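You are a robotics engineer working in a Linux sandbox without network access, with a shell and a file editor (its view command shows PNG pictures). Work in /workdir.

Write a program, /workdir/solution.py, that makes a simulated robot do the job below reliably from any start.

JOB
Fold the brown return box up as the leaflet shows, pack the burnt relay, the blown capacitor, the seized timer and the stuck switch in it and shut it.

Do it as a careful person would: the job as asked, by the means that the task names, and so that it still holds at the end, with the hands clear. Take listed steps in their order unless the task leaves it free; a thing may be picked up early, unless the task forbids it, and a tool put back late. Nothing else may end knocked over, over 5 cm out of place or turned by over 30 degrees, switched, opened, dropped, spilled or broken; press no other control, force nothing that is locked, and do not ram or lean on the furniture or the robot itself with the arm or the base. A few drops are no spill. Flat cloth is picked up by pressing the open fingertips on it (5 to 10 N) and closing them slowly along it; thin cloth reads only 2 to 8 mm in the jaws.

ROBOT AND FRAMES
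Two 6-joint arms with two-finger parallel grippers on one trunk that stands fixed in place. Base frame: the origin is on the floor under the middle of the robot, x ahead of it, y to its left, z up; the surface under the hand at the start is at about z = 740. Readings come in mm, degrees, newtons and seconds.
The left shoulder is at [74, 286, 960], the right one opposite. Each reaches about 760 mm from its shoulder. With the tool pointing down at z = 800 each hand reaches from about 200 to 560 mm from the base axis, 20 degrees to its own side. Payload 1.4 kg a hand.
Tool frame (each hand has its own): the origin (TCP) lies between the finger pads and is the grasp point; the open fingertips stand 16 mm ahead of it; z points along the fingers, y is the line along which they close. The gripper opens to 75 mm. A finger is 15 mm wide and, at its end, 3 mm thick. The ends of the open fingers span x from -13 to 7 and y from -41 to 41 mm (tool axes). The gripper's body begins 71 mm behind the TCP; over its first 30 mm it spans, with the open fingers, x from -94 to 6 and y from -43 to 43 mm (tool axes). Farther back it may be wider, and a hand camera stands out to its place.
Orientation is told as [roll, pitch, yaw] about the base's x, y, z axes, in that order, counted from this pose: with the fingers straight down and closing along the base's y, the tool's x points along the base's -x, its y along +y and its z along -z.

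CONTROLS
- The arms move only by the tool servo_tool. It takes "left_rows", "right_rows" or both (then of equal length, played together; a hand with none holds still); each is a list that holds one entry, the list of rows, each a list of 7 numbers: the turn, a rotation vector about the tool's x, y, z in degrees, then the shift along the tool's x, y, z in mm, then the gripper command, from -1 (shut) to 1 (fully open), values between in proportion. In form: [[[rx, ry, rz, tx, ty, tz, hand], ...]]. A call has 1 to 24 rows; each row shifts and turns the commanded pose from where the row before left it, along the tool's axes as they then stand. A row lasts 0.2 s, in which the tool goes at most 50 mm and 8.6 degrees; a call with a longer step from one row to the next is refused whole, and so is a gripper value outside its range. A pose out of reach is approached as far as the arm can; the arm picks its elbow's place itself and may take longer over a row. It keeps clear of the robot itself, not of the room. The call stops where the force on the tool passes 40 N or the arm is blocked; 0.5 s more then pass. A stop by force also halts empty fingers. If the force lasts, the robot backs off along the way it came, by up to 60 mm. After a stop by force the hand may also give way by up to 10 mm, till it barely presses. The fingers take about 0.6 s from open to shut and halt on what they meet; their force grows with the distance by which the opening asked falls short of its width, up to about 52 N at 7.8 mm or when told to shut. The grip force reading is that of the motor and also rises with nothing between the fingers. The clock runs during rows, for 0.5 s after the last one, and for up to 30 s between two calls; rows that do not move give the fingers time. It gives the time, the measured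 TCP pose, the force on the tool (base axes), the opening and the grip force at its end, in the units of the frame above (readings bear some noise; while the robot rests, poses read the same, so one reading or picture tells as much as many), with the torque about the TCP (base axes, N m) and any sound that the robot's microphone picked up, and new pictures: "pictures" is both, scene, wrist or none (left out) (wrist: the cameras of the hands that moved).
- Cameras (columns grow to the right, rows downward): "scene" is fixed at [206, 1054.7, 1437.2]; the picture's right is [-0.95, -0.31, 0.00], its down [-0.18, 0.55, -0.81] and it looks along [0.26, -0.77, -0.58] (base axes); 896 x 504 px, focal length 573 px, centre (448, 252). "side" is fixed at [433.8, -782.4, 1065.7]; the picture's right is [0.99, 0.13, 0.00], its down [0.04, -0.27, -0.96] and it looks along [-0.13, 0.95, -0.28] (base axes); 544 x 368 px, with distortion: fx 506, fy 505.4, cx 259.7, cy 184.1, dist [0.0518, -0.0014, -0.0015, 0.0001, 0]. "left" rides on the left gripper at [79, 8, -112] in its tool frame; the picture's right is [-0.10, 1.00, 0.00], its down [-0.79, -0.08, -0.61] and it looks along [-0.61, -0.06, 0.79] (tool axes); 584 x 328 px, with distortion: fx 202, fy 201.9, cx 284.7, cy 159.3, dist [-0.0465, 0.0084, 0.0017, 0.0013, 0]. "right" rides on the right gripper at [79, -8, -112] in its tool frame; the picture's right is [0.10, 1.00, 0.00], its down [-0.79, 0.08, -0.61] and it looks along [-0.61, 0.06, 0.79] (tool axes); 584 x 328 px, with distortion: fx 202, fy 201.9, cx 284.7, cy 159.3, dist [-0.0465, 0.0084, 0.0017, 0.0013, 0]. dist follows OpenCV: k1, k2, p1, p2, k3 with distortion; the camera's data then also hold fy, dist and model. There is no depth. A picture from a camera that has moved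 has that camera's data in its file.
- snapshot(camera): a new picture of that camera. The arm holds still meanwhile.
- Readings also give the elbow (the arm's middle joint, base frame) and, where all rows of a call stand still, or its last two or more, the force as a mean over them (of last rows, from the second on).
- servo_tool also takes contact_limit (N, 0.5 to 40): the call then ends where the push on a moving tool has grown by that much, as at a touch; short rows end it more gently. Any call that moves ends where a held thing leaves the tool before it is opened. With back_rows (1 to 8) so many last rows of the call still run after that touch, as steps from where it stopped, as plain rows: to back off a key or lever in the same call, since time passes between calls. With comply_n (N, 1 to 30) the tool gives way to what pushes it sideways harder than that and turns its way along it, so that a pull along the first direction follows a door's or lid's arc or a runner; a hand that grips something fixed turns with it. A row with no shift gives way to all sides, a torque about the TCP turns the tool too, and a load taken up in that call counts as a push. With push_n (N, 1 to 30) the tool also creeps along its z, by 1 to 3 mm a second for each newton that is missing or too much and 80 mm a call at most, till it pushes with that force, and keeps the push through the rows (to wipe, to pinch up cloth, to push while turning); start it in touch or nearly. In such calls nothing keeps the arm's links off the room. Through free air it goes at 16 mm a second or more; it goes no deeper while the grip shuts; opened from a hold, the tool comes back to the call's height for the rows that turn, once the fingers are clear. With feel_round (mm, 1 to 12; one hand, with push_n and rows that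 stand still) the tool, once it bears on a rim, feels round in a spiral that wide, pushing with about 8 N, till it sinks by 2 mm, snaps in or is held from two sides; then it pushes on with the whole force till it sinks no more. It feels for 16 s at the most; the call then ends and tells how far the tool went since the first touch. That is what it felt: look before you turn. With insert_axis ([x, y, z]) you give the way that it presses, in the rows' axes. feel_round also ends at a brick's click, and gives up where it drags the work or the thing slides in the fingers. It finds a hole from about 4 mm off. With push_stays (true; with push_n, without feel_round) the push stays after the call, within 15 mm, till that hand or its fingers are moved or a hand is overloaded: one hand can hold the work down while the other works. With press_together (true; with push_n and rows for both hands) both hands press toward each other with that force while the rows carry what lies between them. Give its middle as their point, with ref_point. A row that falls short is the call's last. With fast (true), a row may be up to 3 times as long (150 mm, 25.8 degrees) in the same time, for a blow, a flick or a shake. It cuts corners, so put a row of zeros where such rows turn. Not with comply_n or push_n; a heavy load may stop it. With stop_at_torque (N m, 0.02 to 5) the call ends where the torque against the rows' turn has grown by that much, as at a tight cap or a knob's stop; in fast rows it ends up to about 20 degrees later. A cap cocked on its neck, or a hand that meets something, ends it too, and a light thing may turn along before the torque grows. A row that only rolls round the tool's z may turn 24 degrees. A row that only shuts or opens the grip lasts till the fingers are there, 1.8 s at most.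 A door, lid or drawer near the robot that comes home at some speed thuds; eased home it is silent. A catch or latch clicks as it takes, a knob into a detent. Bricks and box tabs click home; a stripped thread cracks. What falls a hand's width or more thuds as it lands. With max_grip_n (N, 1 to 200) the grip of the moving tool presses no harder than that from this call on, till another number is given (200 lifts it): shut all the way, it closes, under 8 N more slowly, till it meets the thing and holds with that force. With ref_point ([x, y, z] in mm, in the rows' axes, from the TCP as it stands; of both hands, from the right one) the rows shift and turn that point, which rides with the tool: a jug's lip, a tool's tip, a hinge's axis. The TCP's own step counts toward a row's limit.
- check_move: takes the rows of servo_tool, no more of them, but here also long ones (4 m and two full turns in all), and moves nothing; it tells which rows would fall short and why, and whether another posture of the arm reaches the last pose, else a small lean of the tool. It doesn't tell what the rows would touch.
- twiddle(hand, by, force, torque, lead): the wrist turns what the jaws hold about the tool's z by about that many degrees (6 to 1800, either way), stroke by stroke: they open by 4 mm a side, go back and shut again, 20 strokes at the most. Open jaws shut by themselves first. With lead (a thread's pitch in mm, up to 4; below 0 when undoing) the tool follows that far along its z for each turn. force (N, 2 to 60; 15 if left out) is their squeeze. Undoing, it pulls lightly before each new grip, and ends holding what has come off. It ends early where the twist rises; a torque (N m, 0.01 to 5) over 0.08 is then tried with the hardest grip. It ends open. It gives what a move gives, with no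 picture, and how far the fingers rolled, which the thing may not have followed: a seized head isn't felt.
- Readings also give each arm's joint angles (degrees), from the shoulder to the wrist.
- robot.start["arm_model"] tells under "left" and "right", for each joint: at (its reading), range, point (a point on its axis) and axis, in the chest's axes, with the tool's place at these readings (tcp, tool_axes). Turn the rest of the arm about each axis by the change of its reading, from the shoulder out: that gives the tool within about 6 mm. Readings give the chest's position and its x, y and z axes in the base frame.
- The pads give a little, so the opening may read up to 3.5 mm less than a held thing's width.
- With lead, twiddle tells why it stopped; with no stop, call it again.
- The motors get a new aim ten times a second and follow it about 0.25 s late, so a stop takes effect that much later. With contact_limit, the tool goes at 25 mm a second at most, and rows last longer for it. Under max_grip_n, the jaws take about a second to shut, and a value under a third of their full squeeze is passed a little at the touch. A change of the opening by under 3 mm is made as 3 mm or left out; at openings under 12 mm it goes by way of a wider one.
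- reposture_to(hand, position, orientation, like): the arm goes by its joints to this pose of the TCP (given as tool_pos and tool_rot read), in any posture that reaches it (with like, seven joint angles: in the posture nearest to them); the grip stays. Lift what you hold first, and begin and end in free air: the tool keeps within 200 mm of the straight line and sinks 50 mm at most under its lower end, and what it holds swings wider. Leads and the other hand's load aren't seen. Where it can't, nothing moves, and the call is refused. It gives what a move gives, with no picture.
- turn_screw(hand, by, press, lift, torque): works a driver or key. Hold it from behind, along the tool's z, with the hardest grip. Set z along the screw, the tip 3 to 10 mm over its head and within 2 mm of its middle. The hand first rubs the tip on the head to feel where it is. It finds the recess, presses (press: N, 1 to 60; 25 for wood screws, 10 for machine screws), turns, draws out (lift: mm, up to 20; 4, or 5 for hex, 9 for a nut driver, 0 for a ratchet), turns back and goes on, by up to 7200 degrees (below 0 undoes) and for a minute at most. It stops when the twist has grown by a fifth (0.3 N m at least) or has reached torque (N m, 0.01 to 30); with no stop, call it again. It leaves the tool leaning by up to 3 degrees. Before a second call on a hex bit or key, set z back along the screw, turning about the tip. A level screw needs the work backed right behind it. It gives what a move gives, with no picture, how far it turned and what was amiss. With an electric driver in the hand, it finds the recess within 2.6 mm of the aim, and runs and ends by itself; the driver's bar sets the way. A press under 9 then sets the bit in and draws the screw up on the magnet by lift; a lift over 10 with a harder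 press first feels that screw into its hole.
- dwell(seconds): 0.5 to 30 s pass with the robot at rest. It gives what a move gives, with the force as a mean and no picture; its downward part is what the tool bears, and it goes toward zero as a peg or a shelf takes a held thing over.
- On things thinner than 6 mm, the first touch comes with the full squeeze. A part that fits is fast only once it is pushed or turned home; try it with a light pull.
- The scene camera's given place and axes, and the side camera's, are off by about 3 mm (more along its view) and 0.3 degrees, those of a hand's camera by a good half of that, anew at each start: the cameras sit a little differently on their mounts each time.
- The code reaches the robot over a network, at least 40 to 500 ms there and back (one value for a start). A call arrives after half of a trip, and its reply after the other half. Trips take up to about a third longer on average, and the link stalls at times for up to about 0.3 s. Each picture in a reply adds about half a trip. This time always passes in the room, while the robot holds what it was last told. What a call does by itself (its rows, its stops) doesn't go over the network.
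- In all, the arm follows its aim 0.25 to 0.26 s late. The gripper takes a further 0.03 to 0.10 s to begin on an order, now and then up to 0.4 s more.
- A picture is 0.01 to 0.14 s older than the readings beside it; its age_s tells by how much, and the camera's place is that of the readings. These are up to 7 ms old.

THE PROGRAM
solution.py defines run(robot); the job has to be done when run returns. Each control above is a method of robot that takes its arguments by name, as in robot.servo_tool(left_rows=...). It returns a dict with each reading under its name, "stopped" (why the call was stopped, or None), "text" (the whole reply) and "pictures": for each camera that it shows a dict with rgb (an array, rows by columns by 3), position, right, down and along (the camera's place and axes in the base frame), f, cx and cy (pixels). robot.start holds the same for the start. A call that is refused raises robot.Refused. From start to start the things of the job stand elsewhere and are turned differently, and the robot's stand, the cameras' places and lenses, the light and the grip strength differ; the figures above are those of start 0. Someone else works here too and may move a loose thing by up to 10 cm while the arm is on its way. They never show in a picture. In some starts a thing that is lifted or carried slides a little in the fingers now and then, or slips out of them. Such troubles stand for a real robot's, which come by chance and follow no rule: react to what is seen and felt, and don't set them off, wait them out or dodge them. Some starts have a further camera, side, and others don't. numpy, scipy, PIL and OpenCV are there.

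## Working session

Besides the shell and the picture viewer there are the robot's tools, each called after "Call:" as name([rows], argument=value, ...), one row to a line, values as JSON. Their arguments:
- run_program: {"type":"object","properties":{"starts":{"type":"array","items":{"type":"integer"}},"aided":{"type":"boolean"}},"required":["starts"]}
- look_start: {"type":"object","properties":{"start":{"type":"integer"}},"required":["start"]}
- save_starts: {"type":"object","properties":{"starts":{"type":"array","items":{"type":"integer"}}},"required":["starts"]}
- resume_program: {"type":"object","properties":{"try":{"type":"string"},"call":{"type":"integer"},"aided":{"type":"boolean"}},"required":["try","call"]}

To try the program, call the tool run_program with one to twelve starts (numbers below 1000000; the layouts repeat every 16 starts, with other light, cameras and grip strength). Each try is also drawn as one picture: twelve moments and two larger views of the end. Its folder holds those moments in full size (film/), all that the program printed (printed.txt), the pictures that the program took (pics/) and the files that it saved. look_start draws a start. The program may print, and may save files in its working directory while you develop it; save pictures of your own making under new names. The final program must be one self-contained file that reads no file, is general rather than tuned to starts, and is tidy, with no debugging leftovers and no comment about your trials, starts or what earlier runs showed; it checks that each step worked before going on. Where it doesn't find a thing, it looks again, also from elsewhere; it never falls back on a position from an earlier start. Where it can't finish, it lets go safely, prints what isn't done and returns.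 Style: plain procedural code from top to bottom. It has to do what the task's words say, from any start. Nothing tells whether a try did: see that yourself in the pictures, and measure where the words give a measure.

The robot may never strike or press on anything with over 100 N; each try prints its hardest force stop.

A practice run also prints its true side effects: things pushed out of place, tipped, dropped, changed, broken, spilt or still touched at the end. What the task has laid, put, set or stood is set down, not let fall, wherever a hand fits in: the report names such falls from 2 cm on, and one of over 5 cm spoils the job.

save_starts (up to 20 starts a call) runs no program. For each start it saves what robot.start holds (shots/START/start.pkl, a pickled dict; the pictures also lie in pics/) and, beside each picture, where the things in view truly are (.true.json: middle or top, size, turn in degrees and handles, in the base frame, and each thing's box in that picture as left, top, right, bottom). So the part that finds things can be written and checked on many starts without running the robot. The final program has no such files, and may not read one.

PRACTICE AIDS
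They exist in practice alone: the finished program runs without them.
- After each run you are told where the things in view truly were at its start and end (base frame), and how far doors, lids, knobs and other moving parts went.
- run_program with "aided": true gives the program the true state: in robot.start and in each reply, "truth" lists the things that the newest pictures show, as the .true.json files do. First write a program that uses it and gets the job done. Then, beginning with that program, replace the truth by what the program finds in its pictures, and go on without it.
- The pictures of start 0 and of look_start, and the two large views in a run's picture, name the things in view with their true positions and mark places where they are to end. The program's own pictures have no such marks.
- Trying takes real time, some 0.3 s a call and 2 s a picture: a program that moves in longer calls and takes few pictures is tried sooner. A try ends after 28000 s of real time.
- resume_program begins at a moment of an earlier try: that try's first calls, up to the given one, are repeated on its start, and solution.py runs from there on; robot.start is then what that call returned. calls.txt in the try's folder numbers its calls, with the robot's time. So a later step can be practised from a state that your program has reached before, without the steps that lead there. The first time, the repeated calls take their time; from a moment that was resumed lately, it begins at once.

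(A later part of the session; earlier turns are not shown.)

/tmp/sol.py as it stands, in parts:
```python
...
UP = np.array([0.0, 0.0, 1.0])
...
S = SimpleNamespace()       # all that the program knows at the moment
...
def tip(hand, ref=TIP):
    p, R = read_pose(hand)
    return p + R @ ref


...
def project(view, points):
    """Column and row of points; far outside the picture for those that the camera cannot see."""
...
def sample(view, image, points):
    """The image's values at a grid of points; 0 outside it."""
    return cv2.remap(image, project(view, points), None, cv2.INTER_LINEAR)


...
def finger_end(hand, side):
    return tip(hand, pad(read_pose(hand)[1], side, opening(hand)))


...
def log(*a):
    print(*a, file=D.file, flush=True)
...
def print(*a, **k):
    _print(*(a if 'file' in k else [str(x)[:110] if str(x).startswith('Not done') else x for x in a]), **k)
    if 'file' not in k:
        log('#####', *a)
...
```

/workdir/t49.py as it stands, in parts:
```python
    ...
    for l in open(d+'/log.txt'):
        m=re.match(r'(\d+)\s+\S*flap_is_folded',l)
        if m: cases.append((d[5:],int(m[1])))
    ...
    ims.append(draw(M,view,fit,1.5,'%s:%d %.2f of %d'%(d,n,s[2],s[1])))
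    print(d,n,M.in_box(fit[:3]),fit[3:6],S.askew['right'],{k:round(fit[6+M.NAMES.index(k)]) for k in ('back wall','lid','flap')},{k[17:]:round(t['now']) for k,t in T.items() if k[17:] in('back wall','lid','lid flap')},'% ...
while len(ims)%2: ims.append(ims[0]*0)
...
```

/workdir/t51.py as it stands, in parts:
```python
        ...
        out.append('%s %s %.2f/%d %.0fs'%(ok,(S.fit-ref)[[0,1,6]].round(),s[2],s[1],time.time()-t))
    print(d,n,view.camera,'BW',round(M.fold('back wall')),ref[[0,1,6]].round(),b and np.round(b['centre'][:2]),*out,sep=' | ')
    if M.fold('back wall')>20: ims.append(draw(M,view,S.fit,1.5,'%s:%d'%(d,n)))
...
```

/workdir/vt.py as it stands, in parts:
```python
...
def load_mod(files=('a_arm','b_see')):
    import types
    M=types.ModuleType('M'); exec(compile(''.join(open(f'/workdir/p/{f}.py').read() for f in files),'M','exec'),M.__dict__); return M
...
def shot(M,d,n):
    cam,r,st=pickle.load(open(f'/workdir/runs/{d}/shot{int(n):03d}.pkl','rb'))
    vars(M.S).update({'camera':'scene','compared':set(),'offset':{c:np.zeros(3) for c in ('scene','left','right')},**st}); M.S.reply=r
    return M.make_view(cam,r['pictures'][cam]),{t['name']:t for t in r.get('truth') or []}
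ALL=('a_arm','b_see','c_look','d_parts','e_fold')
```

View /workdir/v/t45.png

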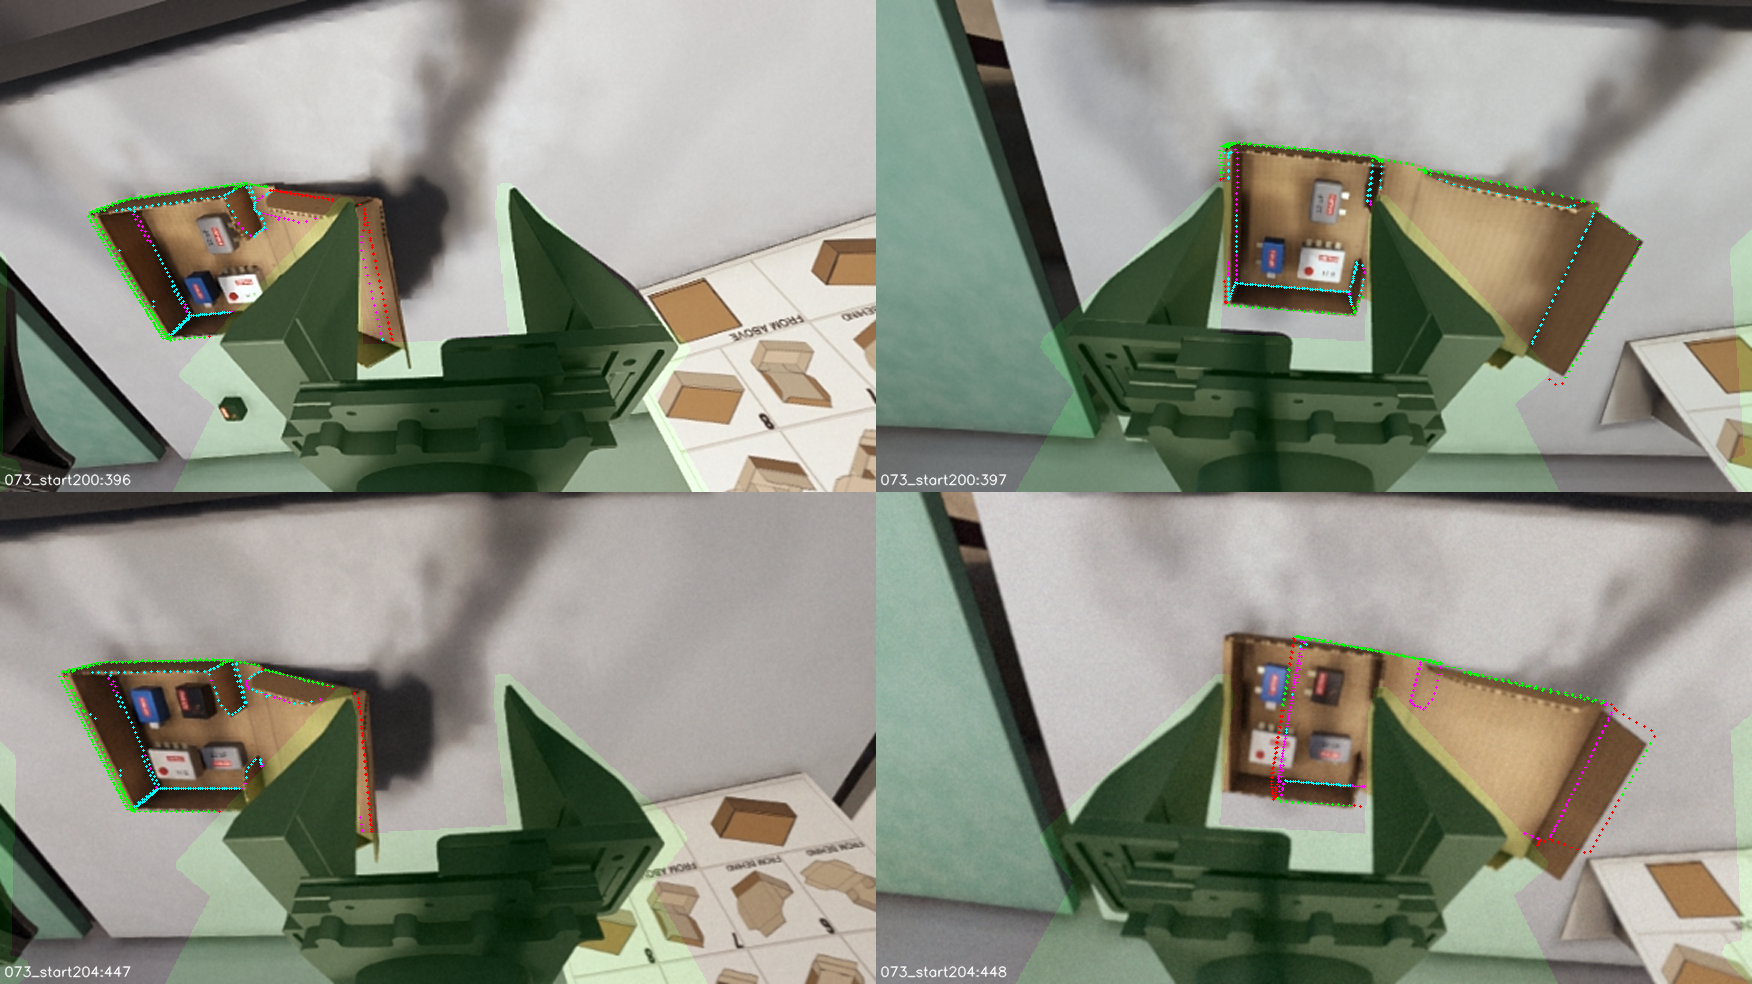

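```bash
cd /workdir; for s in 200 204; do awk '/===== 16/{f=1} /===== 17/{f=0} f' runs/073_start$s/log.txt | grep -E "PARTS|SPOTS|grip|!!|###|put_down r" | sed -E 's/^([0-9]+) [0-9]+\/[0-9]+/\1/' | cut -c1-210; echo; done; awk '/===== 16/{f=1} /===== 17/{f=0} f' runs/073_start202/log.txt | grep -E "PARTS|SPOTS|grip|!!|###" | sed -E 's/^([0-9]+) [0-9]+\/[0-9]+/\1/' | cut -c1-110
```

```text
        PARTS rel(621,-265,365) cap(643,-341,179) | TRUE rel(615,-260,750,-4,0) cap(630,-333,750,178,0) tim(546,-261,751,-3,0) swi(554,-333,750,-3,0)
        PARTS par(625,-266,-1) rel(685,-274,0) cap(639,-339,-179) par(575,-339,87) | TRUE rel(682,-273,750,-6,0) cap(630,-333,750,178,0) tim(546,-261,751,-3,0) swi(554,-333,750,-3,0)
350 take_part>grip r1 R(245,-99,7) e(3,-4,9) F(5,0,3) o0 
        PARTS par(589,-269,90) rel(692,-275,363) cap(642,-340,180) | TRUE rel(682,-273,750,-6,0) cap(630,-333,750,178,0) tim(546,-261,751,-3,0) swi(554,-333,750,-3,0)
        PARTS par(613,-254,-4) tim(548,-265,364) swi(554,-337,-175) par(676,-271,-3) | TRUE rel(682,-273,750,-6,0) cap(630,-333,750,178,0) tim(546,-261,751,-3,0) swi(554,-333,750,-3,0)
        PARTS tim(549,-267,365) swi(555,-339,-175) cap(638,-337,-179) rel(687,-272,364) | TRUE rel(682,-273,750,-6,0) cap(630,-333,750,178,0) tim(546,-261,751,-3,0) swi(554,-333,750,-3,0)
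        PARTS tim(555,-261,2) swi(559,-331,-183) | TRUE rel(682,-273,750,-6,0) cap(630,-333,750,178,0) tim(546,-261,751,-3,0) swi(554,-333,750,-3,0)
361 take_part>grip r1 R(173,-98,5) e(5,-5,7) F(4,0,1) o54 
366 pack_part>put_down r6 R(37,32,6) e(0,-2,13) F(-2,-2,8) o54 
        PARTS rel(630,-342,-183) rel(684,-277,2) | TRUE rel(682,-273,750,-6,0) cap(630,-333,750,178,0) tim(435,-136,754,-95,0) swi(554,-333,750,-3,0)
        PARTS rel(627,-341,-184) | TRUE rel(682,-273,750,-6,0) cap(630,-333,750,178,0) tim(435,-136,754,-95,0) swi(554,-333,750,-3,0)
373 take_part>grip r1 R(245,-173,5) e(2,-3,9) F(1,1,4) o34 
379 pack_part>put_down r6 R(-39,32,4) e(1,-2,9) F(-2,-1,7) o34 
        PARTS swi(551,-338,-179) | TRUE rel(682,-273,750,-6,0) cap(356,-131,753,175,0) tim(436,-133,754,-95,0) swi(554,-333,750,-3,0)
        PARTS swi(549,-338,-180) | TRUE rel(682,-273,750,-6,0) cap(356,-131,753,175,0) tim(436,-133,754,-95,0) swi(554,-333,750,-3,0)
386 take_part>grip r1 R(166,-175,-0) e(2,-4,6) F(-2,-0,0) o26 
391 pack_part>put_down r6 R(38,-28,5) e(3,-3,13) F(-2,-1,10) o26 
        PARTS swi(427,-187,179) cap(354,-129,178) tim(433,-131,270) | TRUE rel(682,-273,750,-6,0) cap(357,-129,753,175,0) tim(437,-131,754,-95,0) swi(434,-192,753,-5,0)
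        SPOTS (485,-177) (347,-65) (530,-100) (689,-283) | TRUE rel(682,-273,750,-6,0) cap(357,-129,753,175,0) tim(437,-131,754,-95,0) swi(434,-192,753,-5,0)
        PARTS rel(690,-276,364) | TRUE rel(682,-273,750,-6,0) cap(357,-129,753,175,0) tim(437,-131,754,-95,0) swi(434,-192,753,-5,0)
        PARTS rel(689,-268,365) | TRUE rel(682,-273,750,-6,0) cap(357,-129,753,175,0) tim(437,-131,754,-95,0) swi(434,-192,753,-5,0)
        PARTS cap(592,-222,359) | TRUE rel(592,-218,750,-5,0) cap(357,-129,753,175,0) tim(437,-131,754,-95,0) swi(434,-192,753,-5,0)
        PARTS rel(595,-221,358) | TRUE rel(592,-218,750,-5,0) cap(357,-129,753,175,0) tim(437,-131,754,-95,0) swi(434,-192,753,-5,0)
413 take_part>grip r1 R(208,-57,7) e(4,-3,8) F(-1,-0,2) o31 
418 pack_part>put_down r6 R(-39,-26,6) e(3,-1,12) F(-2,-1,12) o31 
        PARTS | TRUE rel(348,-184,753,-6,0) cap(358,-128,753,175,0) tim(438,-130,754,-95,0) swi(435,-190,753,-5,0)
        PARTS cap(363,-122,180) tim(443,-120,273) swi(437,-178,179) | TRUE rel(348,-184,753,-6,0) cap(358,-128,753,175,0) tim(438,-130,754,-95,0) swi(435,-190,753,-5,0)
        PARTS rel(474,-229,363) swi(432,-193,179) tim(437,-134,273) | TRUE rel(348,-184,753,-6,0) cap(358,-128,753,175,0) tim(438,-130,754,-95,0) swi(435,-190,753,-5,0)
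        PARTS cap(355,-126,177) swi(426,-185,177) rel(348,-182,357) rel(337,-78,172) | TRUE rel(348,-184,753,-6,0) cap(358,-128,753,175,0) tim(438,-130,754,-95,0) swi(435,-190,753,-5,0)

        PARTS cap(634,-264,93) rel(628,-336,359) | TRUE rel(612,-329,750,-3,0) cap(622,-261,750,86,0) tim(543,-259,751,-3,0) swi(550,-331,750,-3,0)
        PARTS cap(631,-265,87) | TRUE rel(612,-329,750,-3,0) cap(622,-261,750,86,0) tim(543,-259,751,-3,0) swi(550,-331,750,-3,0)
401 take_part>grip r1 R(251,-75,4) e(6,-3,11) F(2,1,4) o50 
406 pack_part>put_down r6 R(40,32,4) e(4,-2,7) F(-2,-2,5) o50 
        PARTS rel(624,-336,1) | TRUE rel(612,-329,750,-3,0) cap(422,-143,753,84,0) tim(543,-259,751,-3,0) swi(550,-331,750,-3,0)
        PARTS rel(620,-336,2) | TRUE rel(612,-329,750,-3,0) cap(422,-143,753,84,0) tim(543,-259,751,-3,0) swi(550,-331,750,-3,0)
413 take_part>grip r1 R(244,-152,4) e(5,-3,11) F(-1,1,2) o32 
418 pack_part>put_down r6 R(-37,31,4) e(3,-2,7) F(-2,-2,7) o32 
        PARTS tim(552,-260,0) swi(554,-332,180) | TRUE rel(347,-137,753,-7,0) cap(422,-142,753,84,0) tim(543,-259,751,-3,0) swi(550,-331,750,-3,0)
        PARTS tim(553,-257,1) swi(555,-328,-179) | TRUE rel(347,-137,753,-7,0) cap(422,-142,753,84,0) tim(543,-259,751,-3,0) swi(550,-331,750,-3,0)
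425 take_part>grip r1 R(176,-88,-0) e(5,-5,7) F(-3,0,2) o54 
430 pack_part>put_down r6 R(38,-28,4) e(-0,-3,10) F(0,-0,7) o54 
        PARTS swi(552,-335,360) | TRUE rel(348,-139,753,-7,0) cap(425,-128,753,88,0) tim(432,-200,754,-97,0) swi(550,-331,750,-3,0)
        PARTS swi(550,-336,1) | TRUE rel(348,-139,753,-7,0) cap(425,-128,753,88,0) tim(432,-200,754,-97,0) swi(550,-331,750,-3,0)
437 take_part>grip r1 R(166,-161,2) e(1,-1,8) F(2,0,1) o26 
442 pack_part>put_down r6 R(-39,-27,3) e(1,-2,7) F(-1,-0,6) o26 
        PARTS tim(432,-199,268) swi(349,-196,175) rel(350,-135,355) | TRUE rel(349,-137,753,-7,0) cap(426,-127,753,87,0) tim(432,-198,754,-97,0) swi(355,-198,753,-7,0)
        SPOTS (333,-235) (387,-237) (482,-161) (482,-213) (335,-73) | TRUE rel(349,-137,753,-7,0) cap(426,-127,753,87,0) tim(432,-198,754,-97,0) swi(355,-198,753,-7,0)
        PARTS cap(346,-125,356) cap(426,-112,92) swi(351,-184,170) tim(432,-183,266) | TRUE rel(349,-137,753,-7,0) cap(426,-127,753,87,0) tim(432,-198,754,-97,0) swi(355,-198,753,-7,0)
        PARTS tim(435,-200,266) cap(426,-122,89) cap(468,-82,3) | TRUE rel(349,-137,753,-7,0) cap(426,-127,753,87,0) tim(432,-198,754,-97,0) swi(355,-198,753,-7,0)
        PARTS tim(431,-198,264) swi(349,-195,172) rel(350,-134,354) tim(439,-101,-155) | TRUE rel(349,-137,753,-7,0) cap(426,-127,753,87,0) tim(432,-198,754,-97,0) swi(355,-198,753,-7,0)
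        PARTS cap(515,-113,272) cap(429,-126,89) | TRUE rel(349,-137,753,-7,0) cap(426,-127,753,87,0) tim(432,-198,754,-97,0) swi(355,-198,753,-7,0)
        PARTS rel(486,-106,81) cap(428,-122,90) | TRUE rel(349,-137,753,-7,0) cap(426,-127,753,87,0) tim(432,-198,754,-97,0) swi(355,-198,753,-7,0)
        PARTS tim(431,-198,268) rel(350,-134,354) swi(349,-196,178) rel(325,-228,364) cap(487,-154,337) cap(485,-198,337) | TRUE rel(349,-137,753,-7,0) cap(426,-127,753,87,0) tim(432,-198,754,-97,0) swi(355,-19

        PARTS rel(629,-249,87) rel(618,-328,176) | TRUE rel(602,-330,750,179,0) cap(606,-261,750,92,0) tim(549
        PARTS rel(635,-252,86) | TRUE rel(602,-330,750,179,0) cap(606,-261,750,92,0) tim(549,-333,751,3,0) swi
363 take_part>grip r1 R(246,-81,11) e(4,-3,16) F(-5,-0,4) o50 
        PARTS cap(603,-248,90) rel(593,-325,176) | TRUE rel(602,-330,750,179,0) cap(607,-252,750,95,0) tim(549
        PARTS rel(626,-241,88) rel(609,-324,178) | TRUE rel(602,-330,750,179,0) cap(607,-252,750,95,0) tim(549
371 take_part>grip r1 R(241,-67,9) e(-1,-1,14) F(-6,0,3) o50 
        PARTS rel(626,-328,-185) | TRUE rel(602,-330,750,179,0) cap(397,-147,753,94,0) tim(549,-333,751,3,0) s
        PARTS rel(609,-325,-180) | TRUE rel(602,-330,750,179,0) cap(397,-147,753,94,0) tim(549,-333,751,3,0) s
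        PARTS rel(595,-220,175) swi(536,-251,172) | TRUE rel(580,-229,750,179,0) cap(397,-147,753,94,0) tim(54
        PARTS rel(592,-225,174) swi(533,-255,168) | TRUE rel(580,-229,750,179,0) cap(397,-147,753,94,0) tim(54
391 take_part>grip r1 R(236,-52,14) e(4,4,13) F(-5,-1,2) o32 
        PARTS swi(539,-253,166) tim(560,-326,364) | TRUE rel(344,-145,753,-178,0) cap(398,-145,753,94,0) tim(5
        PARTS swi(534,-256,169) | TRUE rel(344,-145,753,-178,0) cap(398,-145,753,94,0) tim(549,-333,751,3,0) s
404 take_part>grip r1 R(156,-90,0) e(5,-3,10) F(-2,-1,3) o26 
        PARTS tim(568,-333,1) | TRUE rel(342,-143,753,-179,0) cap(396,-144,753,93,0) tim(549,-333,751,3,0) swi
        PARTS tim(560,-334,1) | TRUE rel(342,-143,753,-179,0) cap(396,-144,753,93,0) tim(549,-333,751,3,0) swi
416 take_part>grip r1 R(170,-168,5) e(3,-3,11) F(-3,0,3) o44 
        PARTS cap(395,-132,92) swi(417,-189,-179) tim(343,-186,6) rel(341,-129,-180) | TRUE rel(342,-142,753,-
```

```bash
cd /workdir; cat > t52.py <<'E'
from vt import *
import sys,glob,re
M=load_mod(ALL); S=M.S; UP=M.UP
ims=[]
cases=[]
for d in sorted(glob.glob('runs/0[67]*_*')):
    try: L=open(d+'/log.txt').read().split('\n')
    except: continue
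    for i,l in enumerate(L):
        m=re.match(r'(\d+)\s+\S*flap_is_folded',l)
        if m: cases.append((d[5:],int(m[1])))
for d,n in cases:
    view,T=shot(M,d,n)
    along=np.outer(np.arange(12,42,2),S.U*np.sign(S.U@(view.position-M.tip('right'))))
    im=cv2.resize(view.rgb[...,::-1],None,fx=1,fy=1).copy()
    out=[]
    for side,rise in ((-1,10),(1,-4),(1,0),(1,5),(1,8),(1,11)):
        P=M.finger_end('right',side*S.V)+along+rise*UP
        c=np.median(M.sample(view,view.rgb.astype(np.float32),P[None])[0],0)
        out.append('%3.0f/%.2f'%(c.mean(),(c[0]-c[2])/(c[0]+c[2]+12)))
        for p in M.project(view,P): cv2.circle(im,tuple(p.astype(int)),0,(0,255,0),-1)
    print(d,n,*out,{k[17:]:round(t['now']) for k,t in T.items() if k[17:] in('back wall','lid','lid flap')})
    cv2.putText(im,'%s:%d'%(d,n),(160,20),0,0.45,(255,255,255),1); ims.append(im[:220,150:470])
while len(ims)%5: ims.append(ims[0]*0)
cv2.imwrite('v/t45.png',np.vstack([np.hstack(ims[i:i+5]) for i in range(0,len(ims),5)]))
E
python3 t52.py
```

```text
070_start187 486  69/0.31 112/0.31 114/0.31 110/0.31 113/0.31 112/0.31 {'lid flap': 95, 'lid': 65, 'back wall': 90}
071_start187 463  70/0.31 132/0.29 134/0.29 138/0.28 136/0.28 140/0.27 {'lid flap': 91, 'back wall': 90, 'lid': 64}
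072_start192 586  53/0.29  88/0.34  91/0.34  88/0.34  89/0.33  90/0.34 {'lid flap': 97, 'back wall': 90, 'lid': 64}
072_start194 482  39/0.30  83/0.33  81/0.33  82/0.32  84/0.32  84/0.32 {'lid flap': 90, 'back wall': 90, 'lid': 67}
072_start198 526 103/0.31 140/0.30 139/0.31 142/0.30 142/0.29 146/0.29 {'lid flap': 86, 'back wall': 90, 'lid': 61}
072_start200 503  57/0.32  99/0.32  96/0.32  95/0.32  98/0.31 101/0.31 {'lid flap': 100, 'lid': 63, 'back wall': 91}
072_start200 537  47/0.32  80/0.32  79/0.33  80/0.32  78/0.32  83/0.31 {'back wall': 90, 'lid flap': 98, 'lid': 66}
072_start200 569  45/0.33  82/0.32  80/0.33  81/0.32  83/0.32  83/0.32 {'back wall': 90, 'lid flap': 98, 'lid': 65}
073_start193 472  45/0.33  90/0.34  91/0.33  89/0.34  90/0.34  90/0.34 {'back wall': 90, 'lid flap': 98, 'lid': 63}
073_start200 444  49/0.32  94/0.33  93/0.32  95/0.32  98/0.31  93/0.29 {'lid flap': 92, 'back wall': 89, 'lid': 69}
073_start202 439  37/0.36  71/0.37  72/0.37  70/0.37  71/0.37  70/0.37 {'lid flap': 95, 'back wall': 87, 'lid': 73}
073_start204 477  57/0.35  92/0.35  91/0.35  90/0.35  90/0.35  95/0.34 {'back wall': 90, 'lid flap': 98, 'lid': 65}
073_start205 424  38/0.36  95/0.35  95/0.35  96/0.35  96/0.34 112/0.13 {'lid flap': 81, 'back wall': 87, 'lid': 71}
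073_start206 511  20/0.23 143/0.29 130/0.08 127/0.02 127/0.03 127/0.02 {'lid flap': 46, 'back wall': 90, 'lid': 73}
073_start206 545  44/0.30   6/0.19  11/0.29  15/0.33  19/0.32  20/0.30 {'back wall': 90, 'lid': 57, 'lid flap': 56}
073_start208 490  57/0.32  97/0.33  99/0.33  99/0.32  99/0.33  98/0.32 {'lid flap': 99, 'back wall': 90, 'lid': 64}
073_start211 453  32/0.33  87/0.36  87/0.35  94/0.33  93/0.32 118/0.07 {'lid flap': 78, 'back wall': 87, 'lid': 70}
073_start212 513  51/0.29  92/0.31  97/0.32  97/0.32  96/0.32  96/0.32 {'back wall': 90, 'lid flap': 95, 'lid': 65}
073_start217 501  41/0.30  90/0.29  92/0.29  96/0.28  96/0.28  94/0.26 {'lid flap': 84, 'back wall': 90, 'lid': 66}
073_start219 479  71/0.33 119/0.31 121/0.30 124/0.30 120/0.30 126/0.29 {'lid flap': 91, 'back wall': 90, 'lid': 66}
073_start223 544  44/0.28  82/0.32  82/0.31  80/0.31  81/0.32  83/0.31 {'lid flap': 95, 'back wall': 90, 'lid': 68}
```

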